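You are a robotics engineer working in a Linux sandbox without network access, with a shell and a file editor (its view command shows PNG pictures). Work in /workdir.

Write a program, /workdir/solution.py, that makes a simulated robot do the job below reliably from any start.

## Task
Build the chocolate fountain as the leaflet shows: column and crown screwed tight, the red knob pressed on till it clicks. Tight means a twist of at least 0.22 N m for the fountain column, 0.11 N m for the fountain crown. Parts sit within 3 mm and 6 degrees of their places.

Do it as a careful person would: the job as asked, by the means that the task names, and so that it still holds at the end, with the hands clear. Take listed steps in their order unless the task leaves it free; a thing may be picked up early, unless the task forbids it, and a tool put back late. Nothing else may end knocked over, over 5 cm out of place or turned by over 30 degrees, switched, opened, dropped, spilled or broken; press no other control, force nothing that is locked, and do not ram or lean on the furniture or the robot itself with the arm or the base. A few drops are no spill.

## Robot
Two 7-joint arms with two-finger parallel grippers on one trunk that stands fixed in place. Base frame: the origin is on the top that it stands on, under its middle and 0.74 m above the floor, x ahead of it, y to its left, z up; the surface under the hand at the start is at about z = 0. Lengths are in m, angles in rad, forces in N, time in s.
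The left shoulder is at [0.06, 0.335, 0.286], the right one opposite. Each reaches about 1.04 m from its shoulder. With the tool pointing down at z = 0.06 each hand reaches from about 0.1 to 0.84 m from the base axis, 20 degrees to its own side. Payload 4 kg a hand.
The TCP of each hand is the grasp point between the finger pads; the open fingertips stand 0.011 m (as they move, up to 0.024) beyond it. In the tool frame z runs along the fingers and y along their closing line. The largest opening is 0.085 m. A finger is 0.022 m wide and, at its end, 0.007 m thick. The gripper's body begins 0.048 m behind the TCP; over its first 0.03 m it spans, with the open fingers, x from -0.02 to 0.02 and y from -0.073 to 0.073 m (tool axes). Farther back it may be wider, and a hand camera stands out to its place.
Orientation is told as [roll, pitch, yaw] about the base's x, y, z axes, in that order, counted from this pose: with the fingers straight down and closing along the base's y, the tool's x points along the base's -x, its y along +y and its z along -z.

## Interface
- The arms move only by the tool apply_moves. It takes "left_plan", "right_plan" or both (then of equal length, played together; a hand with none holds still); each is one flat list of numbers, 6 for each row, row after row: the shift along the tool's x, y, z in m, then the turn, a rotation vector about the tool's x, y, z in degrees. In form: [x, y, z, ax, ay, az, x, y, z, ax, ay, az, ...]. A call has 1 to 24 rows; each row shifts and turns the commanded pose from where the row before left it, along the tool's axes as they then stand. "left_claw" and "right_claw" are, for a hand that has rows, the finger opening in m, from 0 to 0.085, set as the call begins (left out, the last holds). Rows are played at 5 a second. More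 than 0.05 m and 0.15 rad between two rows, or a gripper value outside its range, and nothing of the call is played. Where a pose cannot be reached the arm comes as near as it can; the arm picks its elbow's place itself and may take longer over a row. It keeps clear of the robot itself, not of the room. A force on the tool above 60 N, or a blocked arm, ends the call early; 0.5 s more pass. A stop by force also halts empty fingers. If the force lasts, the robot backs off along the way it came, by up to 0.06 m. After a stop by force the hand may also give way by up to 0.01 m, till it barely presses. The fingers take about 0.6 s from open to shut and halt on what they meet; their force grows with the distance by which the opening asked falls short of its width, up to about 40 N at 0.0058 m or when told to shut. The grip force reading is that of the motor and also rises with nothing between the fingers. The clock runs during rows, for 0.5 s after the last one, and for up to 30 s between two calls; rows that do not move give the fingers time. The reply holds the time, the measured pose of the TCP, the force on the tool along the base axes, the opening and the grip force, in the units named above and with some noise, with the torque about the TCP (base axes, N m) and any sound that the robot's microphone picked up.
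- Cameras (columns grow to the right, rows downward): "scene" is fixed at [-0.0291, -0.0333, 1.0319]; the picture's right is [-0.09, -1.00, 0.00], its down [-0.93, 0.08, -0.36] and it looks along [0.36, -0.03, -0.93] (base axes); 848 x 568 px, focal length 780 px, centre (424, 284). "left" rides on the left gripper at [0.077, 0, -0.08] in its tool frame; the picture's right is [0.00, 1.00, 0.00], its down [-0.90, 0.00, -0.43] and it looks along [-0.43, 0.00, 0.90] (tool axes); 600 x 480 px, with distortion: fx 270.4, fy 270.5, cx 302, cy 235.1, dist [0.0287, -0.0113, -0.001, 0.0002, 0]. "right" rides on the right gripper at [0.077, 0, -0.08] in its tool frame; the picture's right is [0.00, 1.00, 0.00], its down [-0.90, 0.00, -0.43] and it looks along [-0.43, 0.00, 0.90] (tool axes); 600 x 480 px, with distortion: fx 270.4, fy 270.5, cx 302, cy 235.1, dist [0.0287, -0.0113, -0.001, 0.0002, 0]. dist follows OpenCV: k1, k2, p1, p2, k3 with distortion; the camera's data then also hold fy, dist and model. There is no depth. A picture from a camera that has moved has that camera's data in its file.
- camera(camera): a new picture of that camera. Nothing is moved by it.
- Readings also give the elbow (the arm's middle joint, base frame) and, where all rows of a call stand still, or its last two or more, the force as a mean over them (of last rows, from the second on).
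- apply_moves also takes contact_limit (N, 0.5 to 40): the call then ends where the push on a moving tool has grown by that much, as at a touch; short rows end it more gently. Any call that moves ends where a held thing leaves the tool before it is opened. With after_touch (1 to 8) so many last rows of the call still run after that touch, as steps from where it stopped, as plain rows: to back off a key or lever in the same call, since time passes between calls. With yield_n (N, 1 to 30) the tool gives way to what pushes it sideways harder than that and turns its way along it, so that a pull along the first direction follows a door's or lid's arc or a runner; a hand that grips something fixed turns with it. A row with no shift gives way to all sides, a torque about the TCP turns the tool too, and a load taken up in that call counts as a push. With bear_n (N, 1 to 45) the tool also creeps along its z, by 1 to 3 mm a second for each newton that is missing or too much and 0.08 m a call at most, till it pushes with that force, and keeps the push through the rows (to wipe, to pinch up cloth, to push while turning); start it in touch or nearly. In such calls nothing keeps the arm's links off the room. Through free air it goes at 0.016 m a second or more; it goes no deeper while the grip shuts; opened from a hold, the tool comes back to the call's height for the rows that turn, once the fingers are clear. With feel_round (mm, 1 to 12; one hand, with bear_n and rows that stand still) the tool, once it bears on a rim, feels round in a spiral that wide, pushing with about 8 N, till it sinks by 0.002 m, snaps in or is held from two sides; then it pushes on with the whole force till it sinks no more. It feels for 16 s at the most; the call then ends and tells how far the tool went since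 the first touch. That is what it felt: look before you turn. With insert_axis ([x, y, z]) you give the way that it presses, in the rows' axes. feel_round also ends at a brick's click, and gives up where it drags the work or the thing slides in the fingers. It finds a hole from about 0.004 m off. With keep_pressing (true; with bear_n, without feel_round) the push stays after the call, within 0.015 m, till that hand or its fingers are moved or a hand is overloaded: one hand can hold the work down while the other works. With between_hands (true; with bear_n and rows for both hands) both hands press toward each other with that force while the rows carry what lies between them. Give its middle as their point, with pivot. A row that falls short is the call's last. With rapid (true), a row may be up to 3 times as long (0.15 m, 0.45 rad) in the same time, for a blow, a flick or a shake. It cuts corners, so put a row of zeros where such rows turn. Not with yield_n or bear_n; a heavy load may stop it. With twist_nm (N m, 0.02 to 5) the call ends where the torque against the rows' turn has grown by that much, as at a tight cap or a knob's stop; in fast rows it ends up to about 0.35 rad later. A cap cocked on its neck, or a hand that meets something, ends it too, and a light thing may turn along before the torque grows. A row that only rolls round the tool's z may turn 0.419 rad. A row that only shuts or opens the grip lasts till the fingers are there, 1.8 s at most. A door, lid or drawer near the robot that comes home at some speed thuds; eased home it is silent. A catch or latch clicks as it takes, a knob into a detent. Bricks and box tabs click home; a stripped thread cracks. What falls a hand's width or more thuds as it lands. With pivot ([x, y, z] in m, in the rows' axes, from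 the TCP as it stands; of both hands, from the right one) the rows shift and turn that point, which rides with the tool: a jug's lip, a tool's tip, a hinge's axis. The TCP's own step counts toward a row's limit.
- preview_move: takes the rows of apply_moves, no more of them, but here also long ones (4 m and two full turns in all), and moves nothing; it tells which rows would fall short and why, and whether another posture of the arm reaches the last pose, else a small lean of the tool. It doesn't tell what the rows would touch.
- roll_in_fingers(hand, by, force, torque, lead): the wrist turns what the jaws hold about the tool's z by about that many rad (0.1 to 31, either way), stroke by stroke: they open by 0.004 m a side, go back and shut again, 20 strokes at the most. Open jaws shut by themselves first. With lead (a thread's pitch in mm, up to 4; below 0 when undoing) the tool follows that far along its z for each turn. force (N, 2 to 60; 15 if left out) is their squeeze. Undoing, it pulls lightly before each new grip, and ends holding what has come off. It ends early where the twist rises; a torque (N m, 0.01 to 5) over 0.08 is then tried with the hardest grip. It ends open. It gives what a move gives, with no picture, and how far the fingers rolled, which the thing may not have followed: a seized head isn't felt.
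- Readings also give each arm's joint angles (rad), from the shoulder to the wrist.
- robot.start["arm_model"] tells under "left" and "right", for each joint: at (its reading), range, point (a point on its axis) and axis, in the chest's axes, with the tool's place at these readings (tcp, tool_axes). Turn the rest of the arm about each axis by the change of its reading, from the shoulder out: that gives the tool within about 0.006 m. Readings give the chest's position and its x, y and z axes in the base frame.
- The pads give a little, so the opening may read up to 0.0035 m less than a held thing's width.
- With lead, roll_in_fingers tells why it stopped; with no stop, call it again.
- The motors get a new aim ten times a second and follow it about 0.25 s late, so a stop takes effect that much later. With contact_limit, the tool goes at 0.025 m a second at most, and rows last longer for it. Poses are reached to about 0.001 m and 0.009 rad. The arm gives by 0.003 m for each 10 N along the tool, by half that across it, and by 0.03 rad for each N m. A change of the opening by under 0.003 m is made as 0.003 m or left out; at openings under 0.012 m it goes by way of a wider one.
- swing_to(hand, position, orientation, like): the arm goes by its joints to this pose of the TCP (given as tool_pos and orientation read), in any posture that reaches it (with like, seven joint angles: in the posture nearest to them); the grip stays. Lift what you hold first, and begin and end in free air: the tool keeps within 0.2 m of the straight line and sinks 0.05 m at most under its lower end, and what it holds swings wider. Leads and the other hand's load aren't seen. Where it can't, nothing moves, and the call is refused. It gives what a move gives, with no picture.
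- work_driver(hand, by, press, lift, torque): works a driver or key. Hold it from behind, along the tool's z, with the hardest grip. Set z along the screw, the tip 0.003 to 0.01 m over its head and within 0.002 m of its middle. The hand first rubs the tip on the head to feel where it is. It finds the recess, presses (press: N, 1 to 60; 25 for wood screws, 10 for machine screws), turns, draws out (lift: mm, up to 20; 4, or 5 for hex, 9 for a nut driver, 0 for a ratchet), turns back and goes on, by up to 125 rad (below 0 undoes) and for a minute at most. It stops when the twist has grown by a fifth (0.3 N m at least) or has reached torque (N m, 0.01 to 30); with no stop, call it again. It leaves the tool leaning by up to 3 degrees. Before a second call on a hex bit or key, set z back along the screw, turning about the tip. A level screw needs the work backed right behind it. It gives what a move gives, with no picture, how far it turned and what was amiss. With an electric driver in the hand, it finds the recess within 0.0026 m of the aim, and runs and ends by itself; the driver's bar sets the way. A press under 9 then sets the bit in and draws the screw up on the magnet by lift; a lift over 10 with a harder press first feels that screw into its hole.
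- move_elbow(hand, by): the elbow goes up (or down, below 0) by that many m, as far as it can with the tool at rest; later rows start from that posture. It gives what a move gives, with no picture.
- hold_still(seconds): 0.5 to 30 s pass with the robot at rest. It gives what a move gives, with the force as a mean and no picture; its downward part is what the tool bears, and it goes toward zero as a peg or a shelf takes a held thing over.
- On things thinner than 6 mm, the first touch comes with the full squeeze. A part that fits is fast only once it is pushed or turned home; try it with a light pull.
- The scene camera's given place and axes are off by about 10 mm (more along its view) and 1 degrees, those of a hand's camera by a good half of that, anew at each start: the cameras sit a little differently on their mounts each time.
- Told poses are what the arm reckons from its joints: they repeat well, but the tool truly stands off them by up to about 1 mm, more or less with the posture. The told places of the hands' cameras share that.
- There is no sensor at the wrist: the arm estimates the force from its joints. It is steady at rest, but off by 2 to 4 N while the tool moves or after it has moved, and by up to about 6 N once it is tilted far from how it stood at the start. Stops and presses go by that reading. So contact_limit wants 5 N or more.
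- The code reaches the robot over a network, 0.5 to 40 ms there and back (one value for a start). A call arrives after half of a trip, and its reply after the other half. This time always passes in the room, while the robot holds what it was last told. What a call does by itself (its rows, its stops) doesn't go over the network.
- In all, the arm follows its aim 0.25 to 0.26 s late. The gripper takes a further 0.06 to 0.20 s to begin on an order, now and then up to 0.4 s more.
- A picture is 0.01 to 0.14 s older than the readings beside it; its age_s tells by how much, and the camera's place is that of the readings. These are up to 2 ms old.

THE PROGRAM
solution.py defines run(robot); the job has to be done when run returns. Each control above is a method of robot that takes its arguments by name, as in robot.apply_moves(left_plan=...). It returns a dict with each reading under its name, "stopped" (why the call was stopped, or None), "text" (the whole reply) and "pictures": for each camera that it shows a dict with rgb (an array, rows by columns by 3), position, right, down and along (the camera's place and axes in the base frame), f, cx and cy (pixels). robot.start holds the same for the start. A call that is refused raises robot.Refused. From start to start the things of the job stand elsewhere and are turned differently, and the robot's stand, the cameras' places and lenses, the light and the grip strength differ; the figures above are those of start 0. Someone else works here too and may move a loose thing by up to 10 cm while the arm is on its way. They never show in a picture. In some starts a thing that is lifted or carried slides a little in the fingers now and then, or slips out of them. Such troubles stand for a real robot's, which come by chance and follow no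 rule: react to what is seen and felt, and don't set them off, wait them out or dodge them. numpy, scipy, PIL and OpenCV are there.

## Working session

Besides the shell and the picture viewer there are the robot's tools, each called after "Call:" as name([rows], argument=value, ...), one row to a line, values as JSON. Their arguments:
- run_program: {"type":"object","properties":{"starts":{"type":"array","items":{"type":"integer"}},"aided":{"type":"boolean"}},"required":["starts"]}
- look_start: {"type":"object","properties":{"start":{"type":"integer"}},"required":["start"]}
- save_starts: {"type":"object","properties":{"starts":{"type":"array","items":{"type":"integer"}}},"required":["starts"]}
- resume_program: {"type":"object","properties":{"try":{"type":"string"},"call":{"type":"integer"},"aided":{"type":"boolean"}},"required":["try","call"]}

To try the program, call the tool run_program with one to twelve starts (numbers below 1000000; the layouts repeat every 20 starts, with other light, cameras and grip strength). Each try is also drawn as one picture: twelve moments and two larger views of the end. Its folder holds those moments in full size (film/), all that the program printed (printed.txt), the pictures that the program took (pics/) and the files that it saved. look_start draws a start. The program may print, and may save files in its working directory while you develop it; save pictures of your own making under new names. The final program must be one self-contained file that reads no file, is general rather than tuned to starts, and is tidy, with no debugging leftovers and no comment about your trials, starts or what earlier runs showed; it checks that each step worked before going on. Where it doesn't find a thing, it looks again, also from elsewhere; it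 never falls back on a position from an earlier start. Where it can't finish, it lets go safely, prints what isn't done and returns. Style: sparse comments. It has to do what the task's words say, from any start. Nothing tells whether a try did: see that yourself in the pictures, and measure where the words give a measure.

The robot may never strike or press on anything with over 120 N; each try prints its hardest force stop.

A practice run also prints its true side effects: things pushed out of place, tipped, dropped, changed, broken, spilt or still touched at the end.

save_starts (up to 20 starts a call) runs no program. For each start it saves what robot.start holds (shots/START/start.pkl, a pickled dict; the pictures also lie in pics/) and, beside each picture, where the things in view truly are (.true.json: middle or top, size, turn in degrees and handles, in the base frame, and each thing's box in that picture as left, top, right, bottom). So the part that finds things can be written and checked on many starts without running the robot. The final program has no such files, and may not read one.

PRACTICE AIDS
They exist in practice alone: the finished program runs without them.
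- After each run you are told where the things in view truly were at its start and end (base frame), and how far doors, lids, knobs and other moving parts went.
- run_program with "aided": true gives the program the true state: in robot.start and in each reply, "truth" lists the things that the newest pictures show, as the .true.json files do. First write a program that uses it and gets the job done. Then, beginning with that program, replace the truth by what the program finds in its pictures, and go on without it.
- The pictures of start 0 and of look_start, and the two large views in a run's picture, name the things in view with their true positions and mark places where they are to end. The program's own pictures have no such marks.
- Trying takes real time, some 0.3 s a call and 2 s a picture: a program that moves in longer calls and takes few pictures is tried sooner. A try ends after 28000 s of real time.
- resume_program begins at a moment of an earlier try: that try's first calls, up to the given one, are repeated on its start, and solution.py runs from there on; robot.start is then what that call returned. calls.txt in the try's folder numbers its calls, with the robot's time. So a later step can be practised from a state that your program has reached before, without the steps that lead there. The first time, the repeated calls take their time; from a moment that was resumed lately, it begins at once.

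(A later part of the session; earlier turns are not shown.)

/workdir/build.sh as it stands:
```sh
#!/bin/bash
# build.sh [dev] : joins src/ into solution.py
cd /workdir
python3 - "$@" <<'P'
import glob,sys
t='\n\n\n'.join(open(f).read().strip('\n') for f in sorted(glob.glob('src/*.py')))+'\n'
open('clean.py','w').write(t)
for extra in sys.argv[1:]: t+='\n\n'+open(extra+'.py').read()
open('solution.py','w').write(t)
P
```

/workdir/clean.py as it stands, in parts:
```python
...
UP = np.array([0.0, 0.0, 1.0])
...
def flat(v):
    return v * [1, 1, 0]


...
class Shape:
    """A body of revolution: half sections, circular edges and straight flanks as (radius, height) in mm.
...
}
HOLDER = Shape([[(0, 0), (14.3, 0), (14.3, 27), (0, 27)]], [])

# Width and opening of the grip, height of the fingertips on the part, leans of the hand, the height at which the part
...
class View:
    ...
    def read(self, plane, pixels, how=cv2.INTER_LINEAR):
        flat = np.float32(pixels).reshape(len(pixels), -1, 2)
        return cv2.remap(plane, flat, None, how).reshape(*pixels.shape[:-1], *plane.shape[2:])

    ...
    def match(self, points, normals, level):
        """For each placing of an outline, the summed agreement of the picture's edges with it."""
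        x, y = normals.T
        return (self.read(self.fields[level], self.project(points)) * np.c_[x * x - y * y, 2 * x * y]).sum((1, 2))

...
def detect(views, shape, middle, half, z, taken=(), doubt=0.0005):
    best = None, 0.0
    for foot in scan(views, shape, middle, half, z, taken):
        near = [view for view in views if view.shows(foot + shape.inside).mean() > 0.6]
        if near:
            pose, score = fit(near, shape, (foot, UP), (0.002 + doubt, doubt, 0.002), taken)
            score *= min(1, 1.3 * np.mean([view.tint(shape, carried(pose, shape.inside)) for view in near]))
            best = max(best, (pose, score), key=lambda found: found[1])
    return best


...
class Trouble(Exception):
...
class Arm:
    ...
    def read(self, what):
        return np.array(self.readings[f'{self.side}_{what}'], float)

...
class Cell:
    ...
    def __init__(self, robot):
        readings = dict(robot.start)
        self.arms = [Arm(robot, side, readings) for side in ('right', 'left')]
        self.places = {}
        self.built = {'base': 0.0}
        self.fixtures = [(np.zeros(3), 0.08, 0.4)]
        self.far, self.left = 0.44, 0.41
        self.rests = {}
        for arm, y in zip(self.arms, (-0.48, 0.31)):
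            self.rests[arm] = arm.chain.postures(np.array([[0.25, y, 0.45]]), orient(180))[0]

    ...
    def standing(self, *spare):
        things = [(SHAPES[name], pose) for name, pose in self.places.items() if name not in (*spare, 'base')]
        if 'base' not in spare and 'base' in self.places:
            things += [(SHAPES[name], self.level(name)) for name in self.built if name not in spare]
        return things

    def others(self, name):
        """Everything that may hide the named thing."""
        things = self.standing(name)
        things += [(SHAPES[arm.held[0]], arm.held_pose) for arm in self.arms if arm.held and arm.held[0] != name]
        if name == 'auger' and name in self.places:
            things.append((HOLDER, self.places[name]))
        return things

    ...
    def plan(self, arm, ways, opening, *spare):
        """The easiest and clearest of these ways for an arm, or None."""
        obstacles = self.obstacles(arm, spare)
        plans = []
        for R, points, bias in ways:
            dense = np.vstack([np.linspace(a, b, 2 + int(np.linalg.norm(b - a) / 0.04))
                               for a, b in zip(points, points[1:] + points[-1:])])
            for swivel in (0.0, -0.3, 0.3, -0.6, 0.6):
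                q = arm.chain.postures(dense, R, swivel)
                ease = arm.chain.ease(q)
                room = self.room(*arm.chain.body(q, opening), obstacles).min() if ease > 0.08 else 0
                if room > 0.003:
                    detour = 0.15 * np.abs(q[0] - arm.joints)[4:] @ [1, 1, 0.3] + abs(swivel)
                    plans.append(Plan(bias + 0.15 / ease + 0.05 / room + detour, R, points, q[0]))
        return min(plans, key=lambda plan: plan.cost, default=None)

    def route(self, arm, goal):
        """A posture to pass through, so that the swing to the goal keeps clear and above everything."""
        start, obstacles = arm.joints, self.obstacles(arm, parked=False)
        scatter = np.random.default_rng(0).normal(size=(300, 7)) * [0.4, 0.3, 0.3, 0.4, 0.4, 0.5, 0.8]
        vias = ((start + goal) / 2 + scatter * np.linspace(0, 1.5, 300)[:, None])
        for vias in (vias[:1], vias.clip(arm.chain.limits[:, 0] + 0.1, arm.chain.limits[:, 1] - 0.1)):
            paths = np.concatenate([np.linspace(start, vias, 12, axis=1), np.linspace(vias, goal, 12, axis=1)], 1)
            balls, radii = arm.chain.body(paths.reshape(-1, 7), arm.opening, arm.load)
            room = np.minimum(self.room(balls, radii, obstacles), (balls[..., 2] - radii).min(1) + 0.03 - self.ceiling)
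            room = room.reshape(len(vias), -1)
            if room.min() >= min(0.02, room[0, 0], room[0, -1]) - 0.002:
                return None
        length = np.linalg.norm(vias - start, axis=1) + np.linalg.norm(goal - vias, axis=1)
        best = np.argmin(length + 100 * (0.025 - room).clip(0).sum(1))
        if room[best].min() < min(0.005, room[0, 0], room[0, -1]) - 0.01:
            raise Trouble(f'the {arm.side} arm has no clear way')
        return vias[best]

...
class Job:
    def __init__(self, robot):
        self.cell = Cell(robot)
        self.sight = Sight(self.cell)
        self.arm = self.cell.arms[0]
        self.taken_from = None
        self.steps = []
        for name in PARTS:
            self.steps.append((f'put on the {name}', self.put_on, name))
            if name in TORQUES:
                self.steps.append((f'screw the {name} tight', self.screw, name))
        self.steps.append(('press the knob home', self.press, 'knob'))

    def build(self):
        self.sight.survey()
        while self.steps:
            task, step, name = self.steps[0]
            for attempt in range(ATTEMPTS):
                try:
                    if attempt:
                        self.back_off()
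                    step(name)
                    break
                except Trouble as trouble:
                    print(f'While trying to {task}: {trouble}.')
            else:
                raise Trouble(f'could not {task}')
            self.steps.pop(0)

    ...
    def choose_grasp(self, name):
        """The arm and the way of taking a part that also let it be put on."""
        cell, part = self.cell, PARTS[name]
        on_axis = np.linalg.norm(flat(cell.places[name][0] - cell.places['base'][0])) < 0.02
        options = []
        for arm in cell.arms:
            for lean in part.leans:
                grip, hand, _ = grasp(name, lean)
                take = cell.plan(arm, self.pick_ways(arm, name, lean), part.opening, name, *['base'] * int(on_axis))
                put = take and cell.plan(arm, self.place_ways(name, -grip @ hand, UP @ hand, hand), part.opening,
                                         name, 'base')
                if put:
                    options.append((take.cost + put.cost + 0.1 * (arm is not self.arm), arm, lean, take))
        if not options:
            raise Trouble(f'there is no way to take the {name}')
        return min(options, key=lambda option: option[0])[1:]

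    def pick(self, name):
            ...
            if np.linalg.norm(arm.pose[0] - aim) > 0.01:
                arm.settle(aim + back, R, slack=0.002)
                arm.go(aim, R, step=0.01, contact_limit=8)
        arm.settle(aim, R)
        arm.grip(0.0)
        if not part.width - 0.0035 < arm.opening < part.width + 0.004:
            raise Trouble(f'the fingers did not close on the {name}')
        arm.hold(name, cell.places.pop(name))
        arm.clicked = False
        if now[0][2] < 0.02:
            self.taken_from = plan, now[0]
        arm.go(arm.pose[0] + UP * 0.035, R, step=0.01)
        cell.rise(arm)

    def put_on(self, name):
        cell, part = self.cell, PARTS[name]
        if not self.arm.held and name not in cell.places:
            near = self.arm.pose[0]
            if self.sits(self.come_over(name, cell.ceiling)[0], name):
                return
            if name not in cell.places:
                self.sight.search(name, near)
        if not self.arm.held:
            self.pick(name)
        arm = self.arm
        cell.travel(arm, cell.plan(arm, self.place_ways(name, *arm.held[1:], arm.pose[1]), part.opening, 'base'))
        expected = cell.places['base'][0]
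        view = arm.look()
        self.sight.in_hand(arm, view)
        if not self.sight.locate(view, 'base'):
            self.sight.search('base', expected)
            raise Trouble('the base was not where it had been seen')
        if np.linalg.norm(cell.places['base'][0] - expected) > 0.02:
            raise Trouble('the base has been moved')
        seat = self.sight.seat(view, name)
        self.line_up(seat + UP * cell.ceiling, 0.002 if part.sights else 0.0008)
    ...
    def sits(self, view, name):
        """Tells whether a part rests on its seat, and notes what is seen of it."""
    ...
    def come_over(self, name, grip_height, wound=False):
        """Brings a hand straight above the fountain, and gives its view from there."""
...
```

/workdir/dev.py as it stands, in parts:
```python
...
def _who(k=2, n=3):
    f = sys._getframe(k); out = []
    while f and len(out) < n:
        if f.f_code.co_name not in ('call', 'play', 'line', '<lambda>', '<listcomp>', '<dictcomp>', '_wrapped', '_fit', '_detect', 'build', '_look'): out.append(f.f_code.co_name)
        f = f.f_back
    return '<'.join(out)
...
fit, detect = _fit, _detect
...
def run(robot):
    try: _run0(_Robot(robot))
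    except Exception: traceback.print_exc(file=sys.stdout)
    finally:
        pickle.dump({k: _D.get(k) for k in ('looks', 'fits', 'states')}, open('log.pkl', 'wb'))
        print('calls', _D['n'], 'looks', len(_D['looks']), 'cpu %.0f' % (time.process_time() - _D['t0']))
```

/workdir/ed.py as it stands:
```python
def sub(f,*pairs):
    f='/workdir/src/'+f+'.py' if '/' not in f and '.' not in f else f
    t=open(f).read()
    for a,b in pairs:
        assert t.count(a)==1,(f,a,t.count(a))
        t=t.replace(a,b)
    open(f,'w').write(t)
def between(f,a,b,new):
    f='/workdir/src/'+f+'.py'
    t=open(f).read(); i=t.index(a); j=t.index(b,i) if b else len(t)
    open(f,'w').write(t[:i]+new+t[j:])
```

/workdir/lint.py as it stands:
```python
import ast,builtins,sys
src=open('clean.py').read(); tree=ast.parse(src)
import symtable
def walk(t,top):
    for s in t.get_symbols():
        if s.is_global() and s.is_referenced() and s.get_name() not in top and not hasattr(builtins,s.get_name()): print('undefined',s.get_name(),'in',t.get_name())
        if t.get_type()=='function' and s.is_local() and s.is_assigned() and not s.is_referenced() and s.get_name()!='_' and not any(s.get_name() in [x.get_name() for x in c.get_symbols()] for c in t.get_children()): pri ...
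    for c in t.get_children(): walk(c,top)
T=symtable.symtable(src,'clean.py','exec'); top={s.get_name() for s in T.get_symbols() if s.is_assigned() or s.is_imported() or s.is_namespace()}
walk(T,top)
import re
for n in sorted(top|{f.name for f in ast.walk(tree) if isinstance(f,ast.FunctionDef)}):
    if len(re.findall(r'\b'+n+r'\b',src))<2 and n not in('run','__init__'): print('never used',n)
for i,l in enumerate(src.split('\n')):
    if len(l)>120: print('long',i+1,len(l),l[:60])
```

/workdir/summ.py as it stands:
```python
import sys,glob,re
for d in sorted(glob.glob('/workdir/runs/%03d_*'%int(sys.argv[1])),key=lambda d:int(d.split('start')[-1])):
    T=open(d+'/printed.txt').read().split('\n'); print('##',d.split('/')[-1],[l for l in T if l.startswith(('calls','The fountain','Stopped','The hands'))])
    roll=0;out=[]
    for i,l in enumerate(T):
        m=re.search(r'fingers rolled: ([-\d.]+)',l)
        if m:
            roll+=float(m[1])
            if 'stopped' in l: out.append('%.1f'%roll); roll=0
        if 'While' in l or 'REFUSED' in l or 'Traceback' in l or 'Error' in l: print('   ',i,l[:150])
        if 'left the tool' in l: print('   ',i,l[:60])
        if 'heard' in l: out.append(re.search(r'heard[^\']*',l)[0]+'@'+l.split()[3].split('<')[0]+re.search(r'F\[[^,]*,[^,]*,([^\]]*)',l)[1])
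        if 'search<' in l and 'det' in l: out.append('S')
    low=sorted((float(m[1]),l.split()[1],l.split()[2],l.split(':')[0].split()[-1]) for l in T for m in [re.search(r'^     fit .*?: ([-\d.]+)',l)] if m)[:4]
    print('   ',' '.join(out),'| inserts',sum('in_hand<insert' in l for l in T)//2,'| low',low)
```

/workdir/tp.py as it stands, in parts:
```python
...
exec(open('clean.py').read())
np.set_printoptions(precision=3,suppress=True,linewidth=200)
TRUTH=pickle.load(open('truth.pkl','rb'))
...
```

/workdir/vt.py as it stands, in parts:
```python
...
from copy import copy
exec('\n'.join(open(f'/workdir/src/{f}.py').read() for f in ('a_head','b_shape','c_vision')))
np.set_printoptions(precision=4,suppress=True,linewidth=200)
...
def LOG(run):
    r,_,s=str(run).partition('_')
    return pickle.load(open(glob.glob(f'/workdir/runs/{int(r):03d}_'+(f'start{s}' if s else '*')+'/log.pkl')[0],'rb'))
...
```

```bash
cd /workdir; grep -B3 -A1 "left the tool" runs/012_start0/printed.txt runs/019_start2/printed.txt | cut -c1-260; grep -n "^8[0-9]\|^22[0-9]" runs/020_start7/calls.txt | cut -c1-160 | head -14; python3 - <<'E'
import glob,re,collections,numpy as np
R=collections.defaultdict(list)
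for f in glob.glob('/workdir/runs/0[12][90]_*/printed.txt'):
    if '010' in f: continue
    for l in open(f):
        m=re.match(r'     fit v\[\d+\] (on_fountain<\w+) ([\w ]+): ([-\d.]+) \[(.*?)\].*err \[(.*?)\]',l)
        if m:
            e=np.array(m[5].split(),float)
            if np.abs(e).max()<10: R[m[1],m[2]].append([float(m[3]),float(m[4].split()[2]),e[2],np.hypot(*e[:2])])
for k in sorted(R):
    a=np.array(R[k]); print(k,len(a),'score %.2f..%.2f'%(a[:,0].min(),np.median(a[:,0])),'z %.4f..%.4f'%(a[:,1].min(),a[:,1].max()),'zerr %.1f..%.1f'%(a[:,2].min(),a[:,2].max()),'xy %.1f'%a[:,3].max())
E
```

```text
runs/012_start0/printed.txt-(array([ 0.2871, -0.4114,  0.003 ]), array([-0.0024, -0.0009,  1.    ])) 0.755729472695585
runs/012_start0/printed.txt-pre r t 353.6 [0.2878, -0.4197, 0.0437] [-0.005, 1.135, -1.485] F [-1.0, 4.2, 0.8] T [-0.4, 0.29, -0.16] w 0.08 0.1 E [0.1969, -0.685, 0.4658] q7 2.766
runs/012_start0/printed.txt-grip r t 356.4 [0.2878, -0.4197, 0.0438] [0.012, 1.135, -1.47] F [-1.3, 4.0, 0.8] T [-0.43, 0.31, -0.18] w 0.0428 39.5 E [0.195, -0.6851, 0.4661] q7 2.772
runs/012_start0/printed.txt:   >> apply_moves ['stopped in row 4 (right hand): the held thing left the tool; the commanded pose is now the measured one']
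runs/012_start0/printed.txt-lift r t 358.7 [0.2883, -0.4194, 0.189] [-0.004, 1.128, -1.485] F [-1.3, 4.1, 0.4] T [-0.36, 0.38, -0.31] w 0.0 28.8 E [0.155, -0.6149, 0.58] q7 2.662
--
runs/019_start2/printed.txt-  #160 326s l go<pick<put_on p[ 0.3773 -0.3192  0.0443] o[-0.2 65.2 74.9] F[-2.0, 1.0, -1.4] w0.0851 q[ 0.7  1.2 -0.1  1.4 -1.7  0.9  2.6] 
runs/019_start2/printed.txt-     fit v[33] locate<pick large tier: 0.76 [ 0.3749 -0.327   0.0038] ax[-0. -0.] err [-0.1 -2.  -0.2] tilt 0
runs/019_start2/printed.txt-  #163 329s l grip<pick<put_on p[ 0.3774 -0.3192  0.0444] o[-0.2 65.2 74.9] F[-2.1, 1.5, -0.5] w0.0528 q[ 0.7  1.2 -0.1  1.5 -1.7  0.9  2.6] 
runs/019_start2/printed.txt:  #164 331s l go<pick<put_on p[ 0.3772 -0.3193  0.0793] o[-0.3 65.2 74.8] F[-1.1, -0.9, -0.6] w0.0389 q[ 0.7  1.1 -0.1  1.5 -1.7  0.9  2.6] >> ['stopped in row 4 (left hand): the held thing left the tool; the commanded pose is now t
runs/019_start2/printed.txt-While trying to put on the large tier: the large tier slipped from the fingers.
80:80 164.4 s camera
81:81 166.3 s apply_moves
82:82 167.6 s apply_moves
83:83 168.9 s apply_moves
84:84 172.0 s swing_to
85:85 173.7 s apply_moves
86:86 174.7 s hold_still
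87:87 174.7 s camera
88:88 178.7 s swing_to
89:89 179.7 s hold_still
220:220 426.1 s apply_moves
221:221 427.4 s apply_moves
222:222 428.6 s apply_moves
223:223 430.3 s apply_moves
('on_fountain<sits', 'auger') 17 score 0.73..0.81 z 0.0712..0.0734 zerr -1.8..0.4 xy 1.8
('on_fountain<sits', 'basin') 18 score 0.60..0.80 z 0.0540..0.0552 zerr -1.0..0.2 xy 2.1
('on_fountain<sits', 'column') 18 score 0.62..0.75 z 0.0625..0.0643 zerr -2.0..-0.2 xy 1.7
('on_fountain<sits', 'crown') 17 score 0.52..0.78 z 0.2034..0.2043 zerr -1.1..-0.2 xy 2.5
('on_fountain<sits', 'knob') 17 score 0.58..0.72 z 0.2432..0.2459 zerr -1.3..1.4 xy 2.4
('on_fountain<sits', 'large tier') 17 score 0.66..0.82 z 0.0798..0.0817 zerr -0.2..1.7 xy 1.9
('on_fountain<sits', 'middle tier') 17 score 0.66..0.77 z 0.1153..0.1168 zerr 0.3..1.8 xy 1.7
('on_fountain<sits', 'small tier') 17 score 0.64..0.77 z 0.1502..0.1523 zerr 0.2..2.3 xy 2.3
('on_fountain<top_of', 'column') 36 score 0.53..0.72 z 0.0568..0.0644 zerr -1.7..0.1 xy 2.2
('on_fountain<top_of', 'crown') 34 score 0.56..0.77 z 0.1979..0.2049 zerr -0.6..0.9 xy 2.9
('on_fountain<top_of', 'knob') 17 score 0.47..0.69 z 0.2433..0.2461 zerr -1.2..1.6 xy 2.6
```

```bash
cd /workdir; cp -r src src_020; python3 - <<'E'
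from ed import *
sub('c_vision',("""        if near:
            pose, score = fit(near""","""        if len(near) >= min(2, len(views)):
            pose, score = fit(near"""))
sub('b_shape',("HOLDER = Shape([[(0, 0), (14.3, 0), (14.3, 27), (0, 27)]], [])","HOLDER = Shape([[(0, 0), (14.3, 0), (14.3, 27), (0, 27)]], [])\nPOST = Shape([[(0, 0), (45, 0), (45, 220), (0, 220)]], [])"))
sub('e_cell',
("""        self.fixtures = [(np.zeros(3), 0.08, 0.4)]
""","""        self.posts = [flat(arm.chain.shoulder) for arm in self.arms]
        self.fixtures = [(np.zeros(3), 0.08, 0.4)] + [(foot, POST.radius, POST.height) for foot in self.posts]
"""),
("""        self.rests = {}
""","""        self.rng = np.random.default_rng(0)
        self.variety = 0.0
        self.rests = {}
"""),
("        things = self.standing(name)\n","        things = self.standing(name) + [(POST, (foot, UP)) for foot in self.posts]\n"),
('''        """The easiest and clearest of these ways for an arm, or None."""''','''        """The easiest and clearest of these ways for an arm, or None. Variety lets other good ways win."""'''),
("""            for swivel in (0.0, -0.3, 0.3, -0.6, 0.6):
""","""            bias += self.variety * self.rng.random()
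            for swivel in (0.0, -0.3, 0.3, -0.6, 0.6):
"""),
("np.random.default_rng(0).normal(size=(300, 7))","self.rng.normal(size=(300, 7))"))
sub('g_job',
("""        self.taken_from = None
""","""        self.taken_from = None
        self.brought = None
"""),
("""                try:
                    if attempt:
""","""                self.cell.variety = 0.4 * max(0, attempt - 1)
                try:
                    if attempt:
"""),
("""        if not options:
            raise Trouble(f'there is no way""","""        if not options:
            del cell.places[name]
            raise Trouble(f'there is no way"""),
("""            if self.sits(self.come_over(name, cell.ceiling)[0], name):""","""            if self.brought == name and self.sits(self.come_over(name, cell.ceiling)[0], name):"""),
("""        expected = cell.places['base'][0]
""","""        self.brought, expected = name, cell.places['base'][0]
"""),
("""        arm.clicked = False
        if now""","""        arm.clicked, self.brought = False, None
        if now"""))
t=open('dev.py').read()
t=t.replace("np.set_printoptions(","_LOG = []\n_print = print\ndef print(*a, **k):\n    s = ' '.join(map(str, a)); _LOG.append(s)\n    if not s.startswith((' ', '==')): _print(s)\nnp.set_printoptions(",1)
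t=t.replace("'<listcomp>',","'<listcomp>', '<genexpr>',")
t=t.replace("traceback.print_exc(file=sys.stdout)","print(traceback.format_exc())")
t+="\n        open('log.txt', 'w').write('\\n'.join(_LOG))\n"
open('dev.py','w').write(t)
t=open('summ.py').read().replace("printed.txt","log.txt")
open('summ.py','w').write(t)
E
tail -8 dev.py; ./build.sh dev; python3 -c "import solution"; python3 lint.py | grep -v ^unused; python3 tp.py | cut -c1-200 | head -8; grep -n "left\b\|hand\b" runs/020_start8/printed.txt | grep "twist" | cut -c1-400; grep "twist" runs/020_start8/printed.txt | cut -c1-330
```

```text
def run(robot):
    try: _run0(_Robot(robot))
    except Exception: print(traceback.format_exc())
    finally:
        pickle.dump({k: _D.get(k) for k in ('looks', 'fits', 'states')}, open('log.pkl', 'wb'))
        print('calls', _D['n'], 'looks', len(_D['looks']), 'cpu %.0f' % (time.process_time() - _D['t0']))

        open('log.txt', 'w').write('\n'.join(_LOG))
0 bas l-21 -45>105 e0.57 r47 | col r0 -150>-105 e0.38 r59 | aug r0 -165>-120 e0.33 r94 | lar r65 -90>-75 e0.25 r38 S0.3 / e0.37 r83 S0.3 | mid r65 -60>-75 e0.34 r26 S0.6 / e0.36 r88 S0.3 | sma r65 -10
1 bas l-21 -45>120 e0.56 r47 | col l0 -165>135 e0.55 r75 | aug l0 165>135 e0.44 r82 | lar l65 60>60 e0.59 r49 S-0.3 / e0.29 r59 | mid r65 -45>-75 e0.30 r28 S0.6 / e0.30 r91 S0.3 | sma r65 -90>-75 e0.2
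2 bas l-21 -45>150 e0.56 r47 | col l0 -165>135 e0.58 r75 | aug l0 -90>135 e0.45 r94 | lar l65 75>60 e0.44 r38 / e0.34 r66 S-0.3 | mid r65 -30>-60 e0.25 r29 S0.6 / e0.25 r66 | sma r65 -90>-75 e0.22 r72
3 bas l-21 -45>180 e0.54 r47 | col l0 165>135 e0.57 r75 | aug l0 165>135 e0.44 r106 | lar r65 -75>-75 e0.30 r52 S0.3 / e0.31 r78 S0.6 | mid r65 -30>-75 e0.26 r34 S0.3 / e0.19 r93 | sma l65 30>75 e0.41
4 bas l-21 -45>150 e0.53 r47 | col l0 165>120 e0.53 r75 | aug l0 150>135 e0.44 r78 | lar l65 60>60 e0.51 r41 / e0.26 r85 | mid r65 -60>-60 e0.35 r25 S0.6 / e0.32 r89 S0.3 | sma r65 -105>-75 e0.24 r72 
5 bas l-21 -45>105 e0.56 r47 | col r0 -165>-150 e0.36 r73 | aug r0 -150>-120 e0.33 r92 | lar r65 60>-75 e0.23 r37 S-0.3 / e0.34 r83 S0.3 | mid r65 90>-75 e0.17 r25 S-0.3 / e0.34 r88 S0.3 | sma r65 -12
6 bas l-21 -45>-105 e0.53 r47 | col l0 165>120 e0.58 r75 | aug l0 -105>135 e0.44 r96 | lar l65 75>60 e0.38 r43 / e0.24 r85 S-0.3 | mid r65 -30>-60 e0.31 r33 S0.6 / e0.22 r92 | sma l65 45>60 e0.60 r63 
7 bas l-21 -45>-90 e0.56 r47 | col l0 165>135 e0.58 r75 | aug l0 150>135 e0.45 r97 | lar l65 75>60 e0.46 r40 / e0.31 r76 S-0.3 | mid r65 -30>-60 e0.24 r31 S0.6 / e0.38 r84 S0.3 | sma r65 -90>-60 e0.21
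  #117 275s l screw<run<run p[ 0.2974 -0.0987  0.2033] o[   0.    -0.1 -136.4] F[2.0, -0.3, 0.5] w0.0507 q[ 1.1  0.5  0.1  1.5 -0.1  1.1 -1.8] >> ['fingers rolled: 0.541', 'strokes: 2', 'stopped: the twist at the wrist rose to the torque asked for']
  #297 595s l screw<run<run p[ 0.298  -0.0977  0.2321] o[   0.2    0.2 -144.3] F[1.1, -0.5, 0.0] w0.0680 q[ 1.2  0.5  0.2  1.5 -0.1  1.2 -1.6] >> ['fingers rolled: 0.209', 'strokes: 2', 'stopped: the twist at the wrist rose to the torque asked for']
```

```bash
cd /workdir; python3 - <<'E'
from ed import *
sub('e_cell',
("""        self.posts = [flat(arm.chain.shoulder) for arm in self.arms]
        self.fixtures = [(np.zeros(3), 0.08, 0.4)] + [(foot, POST.radius, POST.height) for foot in self.posts]
""","""        self.fixtures = [(np.zeros(3), 0.08, 0.4)]
"""),
("[(POST, (foot, UP)) for foot in self.posts]","[(POST, (flat(arm.chain.shoulder), UP)) for arm in self.arms]"))
sub('b_shape',("POST = Shape([[(0, 0), (45, 0), (45, 220), (0, 220)]], [])","POST = Shape([[(0, 0), (45, 0), (45, 300), (0, 300)]], [])"))
E
./build.sh dev; cp solution.py solution_dev.py
cat > solution.py <<'E'
import numpy as np
def run(robot):
    h='left'
    def t(): 
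        r=robot.hold_still(seconds=1.0); return r
    def show(tag,r): print(tag,'yaw %.2f'%np.degrees(r[h+'_orientation'][2]),'q7 %.3f'%r[h+'_joint angles'][6],'Tz',r[h+'_ft_torque'][2],'w',r[h+'_grip_width'])
    show('open',t())
    robot.apply_moves(left_plan=[0]*24,left_claw=0.0)
    show('shut',t())
    for i in range(14):
        r=robot.apply_moves(left_plan=[0,0,0,0,0,0.8]+[0]*18); show('tighten',r)
        if abs(r[h+'_ft_torque'][2])>0.42: break
    robot.apply_moves(left_plan=[0]*24,left_claw=0.07); show('open',t())
E
grep -n "^11[5-9]\|^29[6-9]" runs/020_start8/calls.txt
```

```text
115:115 260.0 s apply_moves
116:116 260.8 s apply_moves
117:117 274.6 s roll_in_fingers
118:118 276.3 s apply_moves
119:119 277.3 s apply_moves
296:296 582.4 s apply_moves
297:297 595.3 s roll_in_fingers
298:298 597.1 s apply_moves
299:299 598.0 s apply_moves
```

Call:
resume_program(try="020_start8", call=117, aided=true)

```text
start 8: the program ran to its end; ended at 285 s after 7 calls; force stops 0; side effects: none; picture: runs/021_start8/film.png
truly, at the start (base frame, m): fountain base middle [0.298, -0.098, 0.042], turned -105.0 degrees; fountain basin middle [0.345, 0.218, 0.021], turned -94.0 degrees; fountain auger middle [0.265, 0.073, 0.097], turned -94.0 degrees; large fountain tier middle [0.356, -0.433, 0.02], turned -93.0 degrees; middle fountain tier middle [0.233, -0.301, 0.02], turned -93.0 degrees; small fountain tier middle [0.21, -0.445, 0.02], turned -93.0 degrees; fountain column middle [0.375, 0.066, 0.079], turned -94.0 degrees; fountain crown middle [0.204, 0.267, 0.019], turned -94.0 degrees; auger knob middle [0.198, 0.167, 0.016], turned -94.0 degrees; basin tray middle [0.302, 0.176, 0.017], turned -94.0 degrees; leaflet middle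 [0.592, -0.109, 0.133], turned -92.0 degrees; tier tray middle [0.299, -0.375, 0.006], turned -93.0 degrees; checked tea towel middle [0.608, -0.597, 0.023], its own corners [[0.498, -0.538, 0.001], [0.564, -0.687, 0.001], [0.655, -0.733, 0.019], [0.614, -0.437, 0.001]], 23% lying open
truly, at the end (base frame, m): fountain base middle [0.298, -0.098, 0.042], turned -105.0 degrees; fountain basin middle [0.298, -0.098, 0.072], turned -140.0 degrees; fountain auger middle [0.265, 0.073, 0.097], turned -94.0 degrees; large fountain tier middle [0.356, -0.433, 0.02], turned -93.0 degrees; middle fountain tier middle [0.233, -0.301, 0.02], turned -93.0 degrees; small fountain tier middle [0.21, -0.445, 0.02], turned -93.0 degrees; fountain column middle [0.298, -0.098, 0.133], turned -146.0 degrees; fountain crown middle [0.204, 0.267, 0.019], turned -94.0 degrees; auger knob middle [0.198, 0.167, 0.016], turned -94.0 degrees; leaflet middle [0.592, -0.109, 0.133], turned -92.0 degrees; basin tray middle [0.302, 0.176, 0.017], turned -94.0 degrees; tier tray middle [0.299, -0.375, 0.006], turned -93.0 degrees
open yaw -136.42 q7 -1.765 Tz 0.08 w 0.0507
shut yaw -136.42 q7 -1.765 Tz 0.12 w 0.0333
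tighten yaw -136.42 q7 -1.763 Tz 0.34 w 0.0337
tighten yaw -136.99 q7 -1.754 Tz 0.63 w 0.0337
open yaw -137.97 q7 -1.738 Tz 0.02 w 0.07
```

```bash
cd /workdir; cat > solution.py <<'E'
import numpy as np
def run(robot):
    h='left'
    def seq(tag,step,n):
        out=[]
        for i in range(n):
            r=robot.apply_moves(left_plan=[0,0,0,0,0,step]+[0]*18); out.append('%.1f:%.2f'%(np.degrees(r[h+'_orientation'][2]),r[h+'_ft_torque'][2]))
        print(tag,' '.join(out))
    robot.apply_moves(left_plan=[0]*24,left_claw=0.075)
    seq('air tighten',0.6,5); seq('air undo',-0.6,5)
    r=robot.apply_moves(left_plan=[0]*24,left_claw=0.0); print('shut',r[h+'_ft_torque'][2])
    seq('undo',-0.6,14)
    robot.apply_moves(left_plan=[0]*24,left_claw=0.075)
    seq('air undo',-0.6,3)
E
```

```text
(no output)
```

Call:
resume_program(try="020_start8", call=117)

```text
start 8: the program ran to its end; ended at 316 s after 30 calls; force stops 0; side effects: none; picture: runs/022_start8/film.png
truly, at the start (base frame, m): fountain base middle [0.298, -0.098, 0.042], turned -105.0 degrees; fountain basin middle [0.345, 0.218, 0.021], turned -94.0 degrees; fountain auger middle [0.265, 0.073, 0.097], turned -94.0 degrees; large fountain tier middle [0.356, -0.433, 0.02], turned -93.0 degrees; middle fountain tier middle [0.233, -0.301, 0.02], turned -93.0 degrees; small fountain tier middle [0.21, -0.445, 0.02], turned -93.0 degrees; fountain column middle [0.375, 0.066, 0.079], turned -94.0 degrees; fountain crown middle [0.204, 0.267, 0.019], turned -94.0 degrees; auger knob middle [0.198, 0.167, 0.016], turned -94.0 degrees; basin tray middle [0.302, 0.176, 0.017], turned -94.0 degrees; leaflet middle [0.592, -0.109, 0.133], turned -92.0 degrees; tier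 tray middle [0.299, -0.375, 0.006], turned -93.0 degrees; checked tea towel middle [0.608, -0.597, 0.023], its own corners [[0.498, -0.538, 0.001], [0.564, -0.687, 0.001], [0.655, -0.733, 0.019], [0.614, -0.437, 0.001]], 23% lying open
truly, at the end (base frame, m): fountain base middle [0.297, -0.098, 0.042], turned -108.0 degrees; fountain basin middle [0.297, -0.097, 0.072], turned -142.0 degrees; fountain auger middle [0.265, 0.073, 0.097], turned -94.0 degrees; large fountain tier middle [0.356, -0.433, 0.02], turned -93.0 degrees; middle fountain tier middle [0.233, -0.301, 0.02], turned -93.0 degrees; small fountain tier middle [0.21, -0.445, 0.02], turned -93.0 degrees; fountain column middle [0.297, -0.098, 0.134], turned -83.0 degrees; fountain crown middle [0.204, 0.267, 0.019], turned -94.0 degrees; auger knob middle [0.198, 0.167, 0.016], turned -94.0 degrees; leaflet middle [0.592, -0.109, 0.133], turned -92.0 degrees; basin tray middle [0.302, 0.176, 0.017], turned -94.0 degrees; tier tray middle [0.299, -0.375, 0.006], turned -93.0 degrees
air tighten -136.9:0.10 -137.4:0.07 -137.9:0.07 -138.7:0.06 -139.3:0.09
air undo -138.7:0.07 -138.2:0.07 -137.8:0.06 -136.9:0.03 -136.4:0.06
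shut 0.04
undo -135.9:-0.06 -135.5:-0.07 -134.7:-0.05 -134.2:0.00 -133.4:0.00 -132.9:-0.06 -132.4:-0.02 -131.6:0.02 -131.1:-0.02 -130.3:-0.01 -129.8:-0.07 -129.3:-0.01 -128.5:-0.02 -128.0:0.03
air undo -127.5:0.05 -127.0:0.06 -126.1:0.09
```

Call:
resume_program(try="020_start8", call=297)

```text
start 8: the program ran to its end; ended at 628 s after 30 calls; force stops 0; side effects: none; picture: runs/023_start8/film.png
truly, at the start (base frame, m): fountain base middle [0.298, -0.098, 0.042], turned -105.0 degrees; fountain basin middle [0.345, 0.218, 0.021], turned -94.0 degrees; fountain auger middle [0.265, 0.073, 0.097], turned -94.0 degrees; large fountain tier middle [0.356, -0.433, 0.02], turned -93.0 degrees; middle fountain tier middle [0.233, -0.301, 0.02], turned -93.0 degrees; small fountain tier middle [0.21, -0.445, 0.02], turned -93.0 degrees; fountain column middle [0.375, 0.066, 0.079], turned -94.0 degrees; fountain crown middle [0.204, 0.267, 0.019], turned -94.0 degrees; auger knob middle [0.198, 0.167, 0.016], turned -94.0 degrees; basin tray middle [0.302, 0.176, 0.017], turned -94.0 degrees; leaflet middle [0.592, -0.109, 0.133], turned -92.0 degrees; tier tray middle [0.299, -0.375, 0.006], turned -93.0 degrees; checked tea towel middle [0.608, -0.597, 0.023], its own corners [[0.498, -0.538, 0.001], [0.564, -0.687, 0.001], [0.655, -0.733, 0.019], [0.614, -0.437, 0.001]], 23% lying open
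truly, at the end (base frame, m): fountain base middle [0.298, -0.098, 0.042], turned -105.0 degrees; fountain basin middle [0.298, -0.098, 0.072], turned -140.0 degrees; fountain auger middle [0.298, -0.097, 0.163], turned 33.0 degrees; large fountain tier middle [0.298, -0.097, 0.096], turned -102.0 degrees; middle fountain tier middle [0.234, -0.304, 0.02], turned -93.0 degrees; small fountain tier middle [0.298, -0.098, 0.166], turned -38.0 degrees; fountain column middle [0.298, -0.098, 0.133], turned -146.0 degrees; fountain crown middle [0.204, 0.275, 0.019], turned -96.0 degrees; auger knob middle [0.198, 0.167, 0.016], turned -94.0 degrees; leaflet middle [0.592, -0.109, 0.133], turned -92.0 degrees; basin tray middle [0.302, 0.176, 0.017], turned -94.0 degrees; tier tray middle [0.299, -0.375, 0.006], turned -93.0 degrees
air tighten 10.3:0.03 9.8:0.01 9.3:0.03 8.5:0.00 8.0:0.02
air undo 8.5:0.06 9.0:0.05 9.5:0.02 10.0:0.03 10.9:0.05
shut 0.03
undo 11.4:0.03 11.9:0.04 12.4:0.04 13.2:0.05 13.7:0.05 14.2:0.04 15.1:0.04 15.6:0.04 16.1:0.04 16.9:0.03 17.4:0.01 17.9:0.01 18.4:0.01 19.3:0.01
air undo 19.8:0.00 20.3:0.02 21.2:-0.01
```

```bash
cd /workdir; python3 - <<'E'
from vt import *
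for run in ('20_8','20_9','20_10','20_12','20_13','20_14','20_15','20_16','19_1','19_3'):
    L=LOG(run); out=[]
    for i,l in enumerate(L['looks']):
        if 'screw' in l['who']:
            t=l['truth']
            out.append('c%d '%l['call']+' '.join('%s %.0f z%.4f'%(n[9:13],t[n]['turn'],t[n]['centre'][2]) for n in ('fountain base','fountain column','fountain crown') if n in t and t[n]['centre'][2]>0.03))
    print(run,' | '.join(out))
print(t['fountain column'])
E
ls runs/021_start8 runs/022_start8; tail -3 runs/021_start8/calls.txt;  sed -n '1,3p;112,122p' runs/022_start8/calls.txt
```

```text
runs/021_start8:
calls.txt
film
film.png
printed.txt
solution.py

runs/022_start8:
calls.txt
film
film.png
printed.txt
solution.py
122 282.1 s apply_moves
123 283.9 s apply_moves
124 285.4 s hold_still
1 8.1 s swing_to
2 16.2 s swing_to
3 24.5 s swing_to
112 244.5 s apply_moves
113 254.8 s roll_in_fingers
114 258.6 s apply_moves
115 260.0 s apply_moves
116 260.8 s apply_moves
117 274.6 s roll_in_fingers
118 276.3 s apply_moves
119 277.7 s apply_moves
120 279.0 s apply_moves
121 280.4 s apply_moves
122 281.7 s apply_movesTraceback (most recent call last):
  File "<stdin>", line 7, in <module>
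  File "<stdin>", line 7, in <genexpr>
KeyError: 'turn'
```

View /workdir/runs/022_start8/film.png

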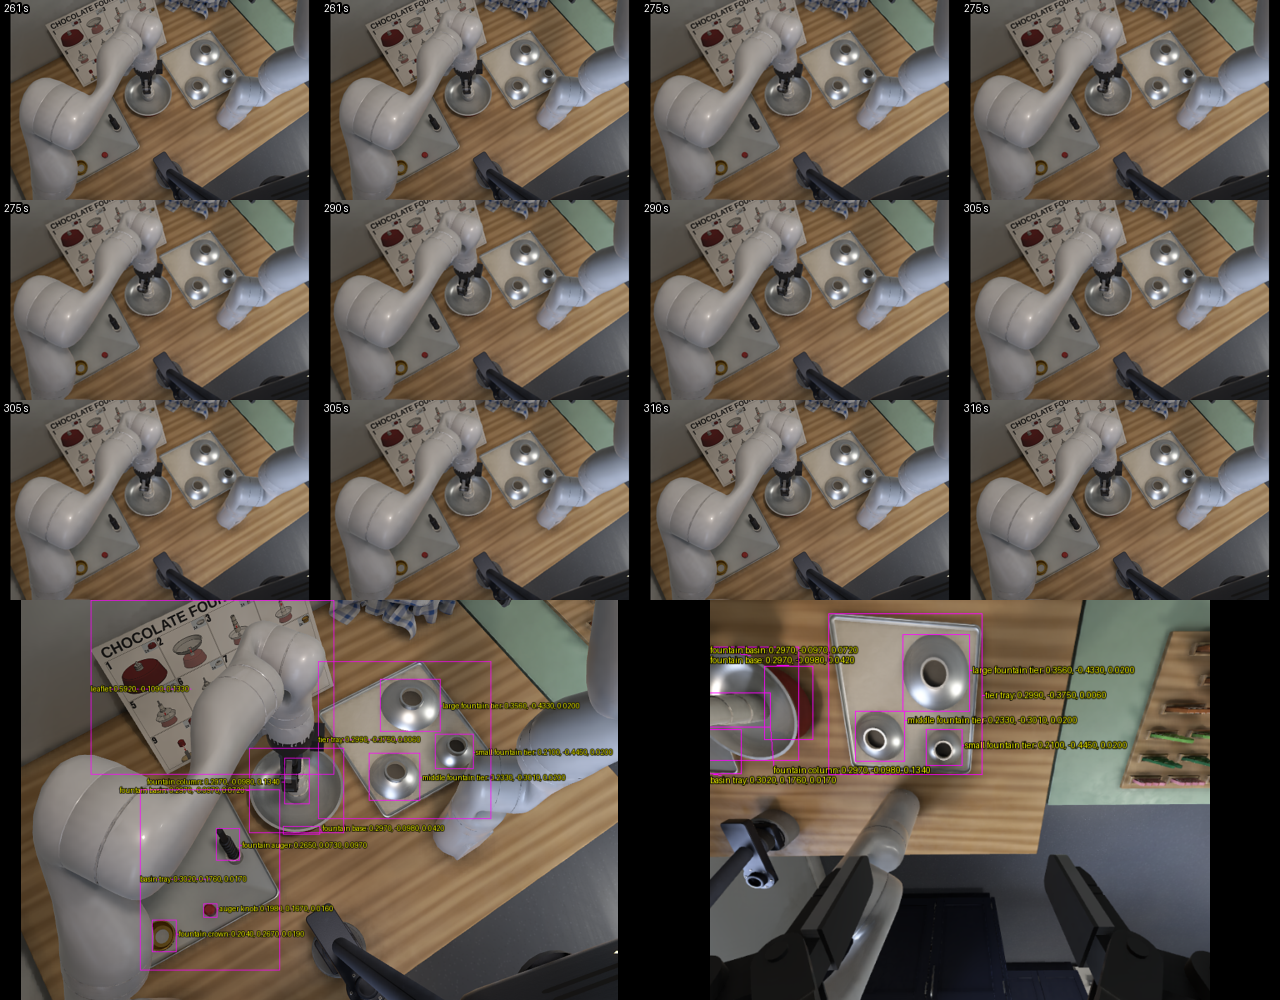

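```bash
cd /workdir; python3 - <<'E'
from vt import *
first=True
for run in ('20_8','20_9','20_10','20_12','20_13','20_14','20_15','20_16','19_1','19_3'):
    L=LOG(run); out=[]
    for i,l in enumerate(L['looks']):
        if 'screw' in l['who']:
            t=l['truth']
            if first: print(t['fountain column']); first=False
            k=[k for k in t['fountain column'] if 'turn' in k or 'yaw' in k][0]
            out.append('c%d '%l['call']+' '.join('%s %.0f z%.4f'%(n[9:13],t[n][k],t[n]['centre'][2]) for n in ('fountain base','fountain column','fountain crown') if n in t and t[n]['centre'][2]>0.03))
    print(run,' | '.join(out))
E
```

```text
{'name': 'fountain column', 'centre': [0.298, -0.098, 0.139], 'size': [0.049, 0.049, 0.15], 'yaw': -138.0, 'tilt': 0, 'foot_top_z': [0.064, 0.214]}
20_8 c105 base -105 z0.0420 colu -138 z0.1390 | c121 base -105 z0.0420 colu -146 z0.1330 | c285 base -105 z0.0420 colu -146 z0.1330 crow -82 z0.2190 | c301 base -105 z0.0420 colu -146 z0.1330 crow -77 z0.2130
20_9 c111 base -105 z0.0420 colu -163 z0.1390 | c129 base -105 z0.0420 colu -169 z0.1330 | c298 base -105 z0.0420 colu -169 z0.1330 crow 167 z0.2190 | c315 base -105 z0.0420 colu -170 z0.1330 crow 169 z0.2130
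20_10 c107 base -92 z0.0420 colu 180 z0.1390 | c122 base -92 z0.0420 colu 172 z0.1330 | c286 base -92 z0.0420 colu 172 z0.1330 crow -136 z0.2190 | c303 base -92 z0.0420 colu 172 z0.1330 crow -132 z0.2130
20_12 c105 base -89 z0.0420 colu -150 z0.1390 | c122 base -92 z0.0420 colu -160 z0.1330 | c312 base -92 z0.0420 colu -160 z0.1330 crow -60 z0.2190 | c329 base -92 z0.0420 colu -163 z0.1330 crow -60 z0.2130
20_13 c104 base -76 z0.0420 colu 164 z0.1390 | c119 base -76 z0.0420 colu 157 z0.1330 | c280 base -76 z0.0420 colu 157 z0.1330 crow -61 z0.2190 | c296 base -77 z0.0420 colu 154 z0.1330 crow -62 z0.2130
20_14 c106 base -93 z0.0420 colu -108 z0.1390 | c122 base -94 z0.0420 colu -116 z0.1330 | c286 base -94 z0.0420 colu -116 z0.1330 crow -49 z0.2190 | c302 base -94 z0.0420 colu -116 z0.1330 crow -44 z0.2130
20_15 c107 base -90 z0.0420 colu -165 z0.1390 | c122 base -90 z0.0420 colu -168 z0.1330 | c284 base -90 z0.0420 colu -168 z0.1330 crow -75 z0.2190 | c300 base -90 z0.0420 colu -172 z0.1330 crow -75 z0.2130
20_16 c112 base -83 z0.0420 colu -164 z0.1390 | c128 base -83 z0.0420 colu -172 z0.1330 | c291 base -83 z0.0420 colu -171 z0.1330 crow 145 z0.2190 | c307 base -83 z0.0420 colu -172 z0.1330 crow 149 z0.2130
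19_1 c103 base -97 z0.0420 colu -163 z0.1390 | c119 base -97 z0.0420 colu -170 z0.1330 | c293 base -97 z0.0420 colu -170 z0.1330 crow -61 z0.2190 | c310 base -97 z0.0420 colu -170 z0.1330 crow -57 z0.2130
19_3 c168 base -94 z0.0420 colu -149 z0.1390 | c184 base -96 z0.0420 colu -158 z0.1330 | c346 base -96 z0.0420 colu -158 z0.1330 crow -75 z0.2190 | c362 base -96 z0.0420 colu -158 z0.1330 crow -72 z0.2130
```

```bash
cd /workdir; cat > solution.py <<'E'
import numpy as np
def run(robot):
    h='left'
    def yaws():
        t={x['name']:x for x in robot.camera(camera='left')['truth']}
        return '[%s]'%' '.join('%s %.0f'%(n[9:12],t[n]['yaw']) for n in ('fountain base','fountain column','fountain crown') if n in t and t[n]['centre'][2]>0.03)
    def seq(tag,step,n,top):
        out=[]
        for i in range(n):
            r=robot.apply_moves(left_plan=[0,0,0,0,0,step]+[0]*12); T=r[h+'_ft_torque'][2]
            out.append('%.1f:%.2f'%(np.degrees(r[h+'_orientation'][2]),T)+(yaws() if T>0.16 or i%6==0 else ''))
            if abs(T)>top: break
        print(tag,' '.join(out))
    print('air',robot.hold_still(seconds=1)[h+'_ft_torque'][2],yaws())
    robot.apply_moves(left_plan=[0]*24,left_claw=0.0)
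    seq('tighten',1.0,45,0.6)
    robot.apply_moves(left_plan=[0]*24,left_claw=0.075)
    print('air',robot.hold_still(seconds=1)[h+'_ft_torque'][2],yaws())
    robot.apply_moves(left_plan=[0]*24,left_claw=0.0)
    seq('undo',-0.6,10,2)
E
```

```text
(no output)
```

Call:
resume_program(try="020_start8", call=116, aided=true)

```text
start 8: the program ran to its end; ended at 333 s after 72 calls; force stops 0; side effects: fountain column is still touched; picture: runs/024_start8/film.png
truly, at the start (base frame, m): fountain base middle [0.298, -0.098, 0.042], turned -105.0 degrees; fountain basin middle [0.345, 0.218, 0.021], turned -94.0 degrees; fountain auger middle [0.265, 0.073, 0.097], turned -94.0 degrees; large fountain tier middle [0.356, -0.433, 0.02], turned -93.0 degrees; middle fountain tier middle [0.233, -0.301, 0.02], turned -93.0 degrees; small fountain tier middle [0.21, -0.445, 0.02], turned -93.0 degrees; fountain column middle [0.375, 0.066, 0.079], turned -94.0 degrees; fountain crown middle [0.204, 0.267, 0.019], turned -94.0 degrees; auger knob middle [0.198, 0.167, 0.016], turned -94.0 degrees; basin tray middle [0.302, 0.176, 0.017], turned -94.0 degrees; leaflet middle [0.592, -0.109, 0.133], turned -92.0 degrees; tier tray middle [0.299, -0.375, 0.006], turned -93.0 degrees; checked tea towel middle [0.608, -0.597, 0.023], its own corners [[0.498, -0.538, 0.001], [0.564, -0.687, 0.001], [0.655, -0.733, 0.019], [0.614, -0.437, 0.001]], 23% lying open
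truly, at the end (base frame, m): fountain base middle [0.301, -0.094, 0.042], turned -113.0 degrees; fountain basin middle [0.301, -0.094, 0.072], turned -144.0 degrees; fountain auger middle [0.265, 0.073, 0.097], turned -94.0 degrees; large fountain tier middle [0.356, -0.433, 0.02], turned -93.0 degrees; middle fountain tier middle [0.233, -0.301, 0.02], turned -93.0 degrees; small fountain tier middle [0.21, -0.445, 0.02], turned -93.0 degrees; fountain column middle [0.301, -0.094, 0.134], turned -81.0 degrees; fountain crown middle [0.204, 0.267, 0.019], turned -94.0 degrees; auger knob middle [0.198, 0.167, 0.016], turned -94.0 degrees; leaflet middle [0.592, -0.109, 0.133], turned -92.0 degrees; basin tray middle [0.302, 0.176, 0.017], turned -94.0 degrees; tier tray middle [0.299, -0.375, 0.006], turned -93.0 degrees
air 0.02 [bas -105 col -107]
tighten -121.3:0.06[bas -105 col -108] -122.3:0.04 -123.3:0.01 -124.3:0.04 -125.2:0.02 -126.1:-0.05 -127.2:-0.08[bas -105 col -113] -128.1:-0.01 -129.1:-0.01 -130.1:-0.06 -131.2:-0.01 -132.2:-0.10 -133.2:-0.06[bas -105 col -120] -134.2:-0.07 -135.2:-0.14 -136.2:-0.15 -137.2:-0.14 -138.2:-0.11 -139.2:-0.13[bas -105 col -126] -140.1:-0.07 -141.1:-0.07 -142.1:-0.12 -143.1:-0.05 -144.1:-0.10 -145.1:-0.05[bas -105 col -132] -146.1:-0.10 -147.1:-0.12 -148.1:-0.02 -149.2:0.00 -150.2:-0.09 -151.2:-0.02[bas -105 col -138] -152.2:-0.02 -153.2:-0.01 -154.2:-0.03 -155.2:0.08 -156.2:0.05 -157.1:0.05[bas -114 col -79] -158.0:0.05 -158.8:0.06 -160.2:0.08 -161.1:0.06 -162.0:0.06 -162.9:0.05[bas -114 col -84] -164.2:-0.06 -164.9:-0.02
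air -0.05 [bas -114 col -86]
undo -164.9:-0.02[bas -114 col -86] -163.9:-0.08 -163.4:-0.08 -162.8:-0.07 -162.3:-0.11 -161.8:-0.09 -160.9:-0.11[bas -113 col -82] -160.3:-0.07 -159.9:-0.07 -159.3:-0.08
```

Call:
resume_program(try="020_start8", call=296, aided=true)

```text
start 8: the program ran to its end; ended at 647 s after 77 calls; force stops 0; side effects: fountain crown is still touched; picture: runs/025_start8/film.png
truly, at the start (base frame, m): fountain base middle [0.298, -0.098, 0.042], turned -105.0 degrees; fountain basin middle [0.345, 0.218, 0.021], turned -94.0 degrees; fountain auger middle [0.265, 0.073, 0.097], turned -94.0 degrees; large fountain tier middle [0.356, -0.433, 0.02], turned -93.0 degrees; middle fountain tier middle [0.233, -0.301, 0.02], turned -93.0 degrees; small fountain tier middle [0.21, -0.445, 0.02], turned -93.0 degrees; fountain column middle [0.375, 0.066, 0.079], turned -94.0 degrees; fountain crown middle [0.204, 0.267, 0.019], turned -94.0 degrees; auger knob middle [0.198, 0.167, 0.016], turned -94.0 degrees; basin tray middle [0.302, 0.176, 0.017], turned -94.0 degrees; leaflet middle [0.592, -0.109, 0.133], turned -92.0 degrees; tier tray middle [0.299, -0.375, 0.006], turned -93.0 degrees; checked tea towel middle [0.608, -0.597, 0.023], its own corners [[0.498, -0.538, 0.001], [0.564, -0.687, 0.001], [0.655, -0.733, 0.019], [0.614, -0.437, 0.001]], 23% lying open
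truly, at the end (base frame, m): fountain base middle [0.298, -0.098, 0.042], turned -105.0 degrees; fountain basin middle [0.298, -0.098, 0.072], turned -141.0 degrees; fountain auger middle [0.298, -0.097, 0.163], turned -138.0 degrees; large fountain tier middle [0.298, -0.097, 0.096], turned -104.0 degrees; middle fountain tier middle [0.298, -0.097, 0.131], turned -109.0 degrees; small fountain tier middle [0.298, -0.098, 0.166], turned -38.0 degrees; fountain column middle [0.298, -0.098, 0.133], turned -148.0 degrees; fountain crown middle [0.298, -0.098, 0.213], turned -79.0 degrees; auger knob middle [0.198, 0.167, 0.016], turned -94.0 degrees; leaflet middle [0.592, -0.109, 0.133], turned -92.0 degrees; basin tray middle [0.302, 0.175, 0.017], turned -94.0 degrees; tier tray middle [0.299, -0.375, 0.006], turned -93.0 degrees
air -0.1 [bas -105 col -146 cro -52]
tighten -120.9:-0.07[bas -105 col -146 cro -53] -121.9:-0.08 -122.9:-0.08 -123.9:-0.08 -124.9:-0.05 -125.8:-0.02 -126.8:-0.01[bas -105 col -146 cro -59] -127.8:0.05 -128.8:0.02 -129.7:0.07 -130.9:0.06 -131.8:0.07 -132.7:0.09[bas -105 col -146 cro -65] -133.8:0.07 -134.8:0.07 -135.7:0.07 -136.6:0.08 -137.7:0.13 -138.6:0.10[bas -105 col -146 cro -70] -139.6:0.06 -140.8:0.08 -141.5:0.09 -142.8:0.11 -143.7:0.01 -144.9:-0.03[bas -105 col -147 cro -73] -145.9:-0.03 -146.7:0.08 -147.6:0.12 -148.5:0.15 -149.7:0.20[bas -105 col -147 cro -77] -150.4:0.23[bas -105 col -147 cro -78] -151.6:0.29[bas -105 col -147 cro -79] -152.5:0.27[bas -105 col -147 cro -80] -153.7:0.24[bas -105 col -147 cro -81] -154.4:0.19[bas -105 col -147 cro -82] -155.6:0.17[bas -105 col -147 cro -83] -156.4:0.38[bas -105 col -147 cro -83] -157.1:0.45[bas -105 col -147 cro -83] -158.0:0.54[bas -105 col -147 cro -84] -159.0:0.55[bas -105 col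 -148 cro -84] -159.7:0.65[bas -105 col -148 cro -85]
air -0.09 [bas -105 col -148 cro -85]
undo -160.5:-0.27[bas -105 col -148 cro -84] -160.2:-0.29 -159.4:-0.27 -158.8:-0.25 -158.0:-0.27 -157.8:-0.28 -157.2:-0.27[bas -105 col -148 cro -81] -156.5:-0.28 -155.8:-0.28 -155.1:-0.27
```

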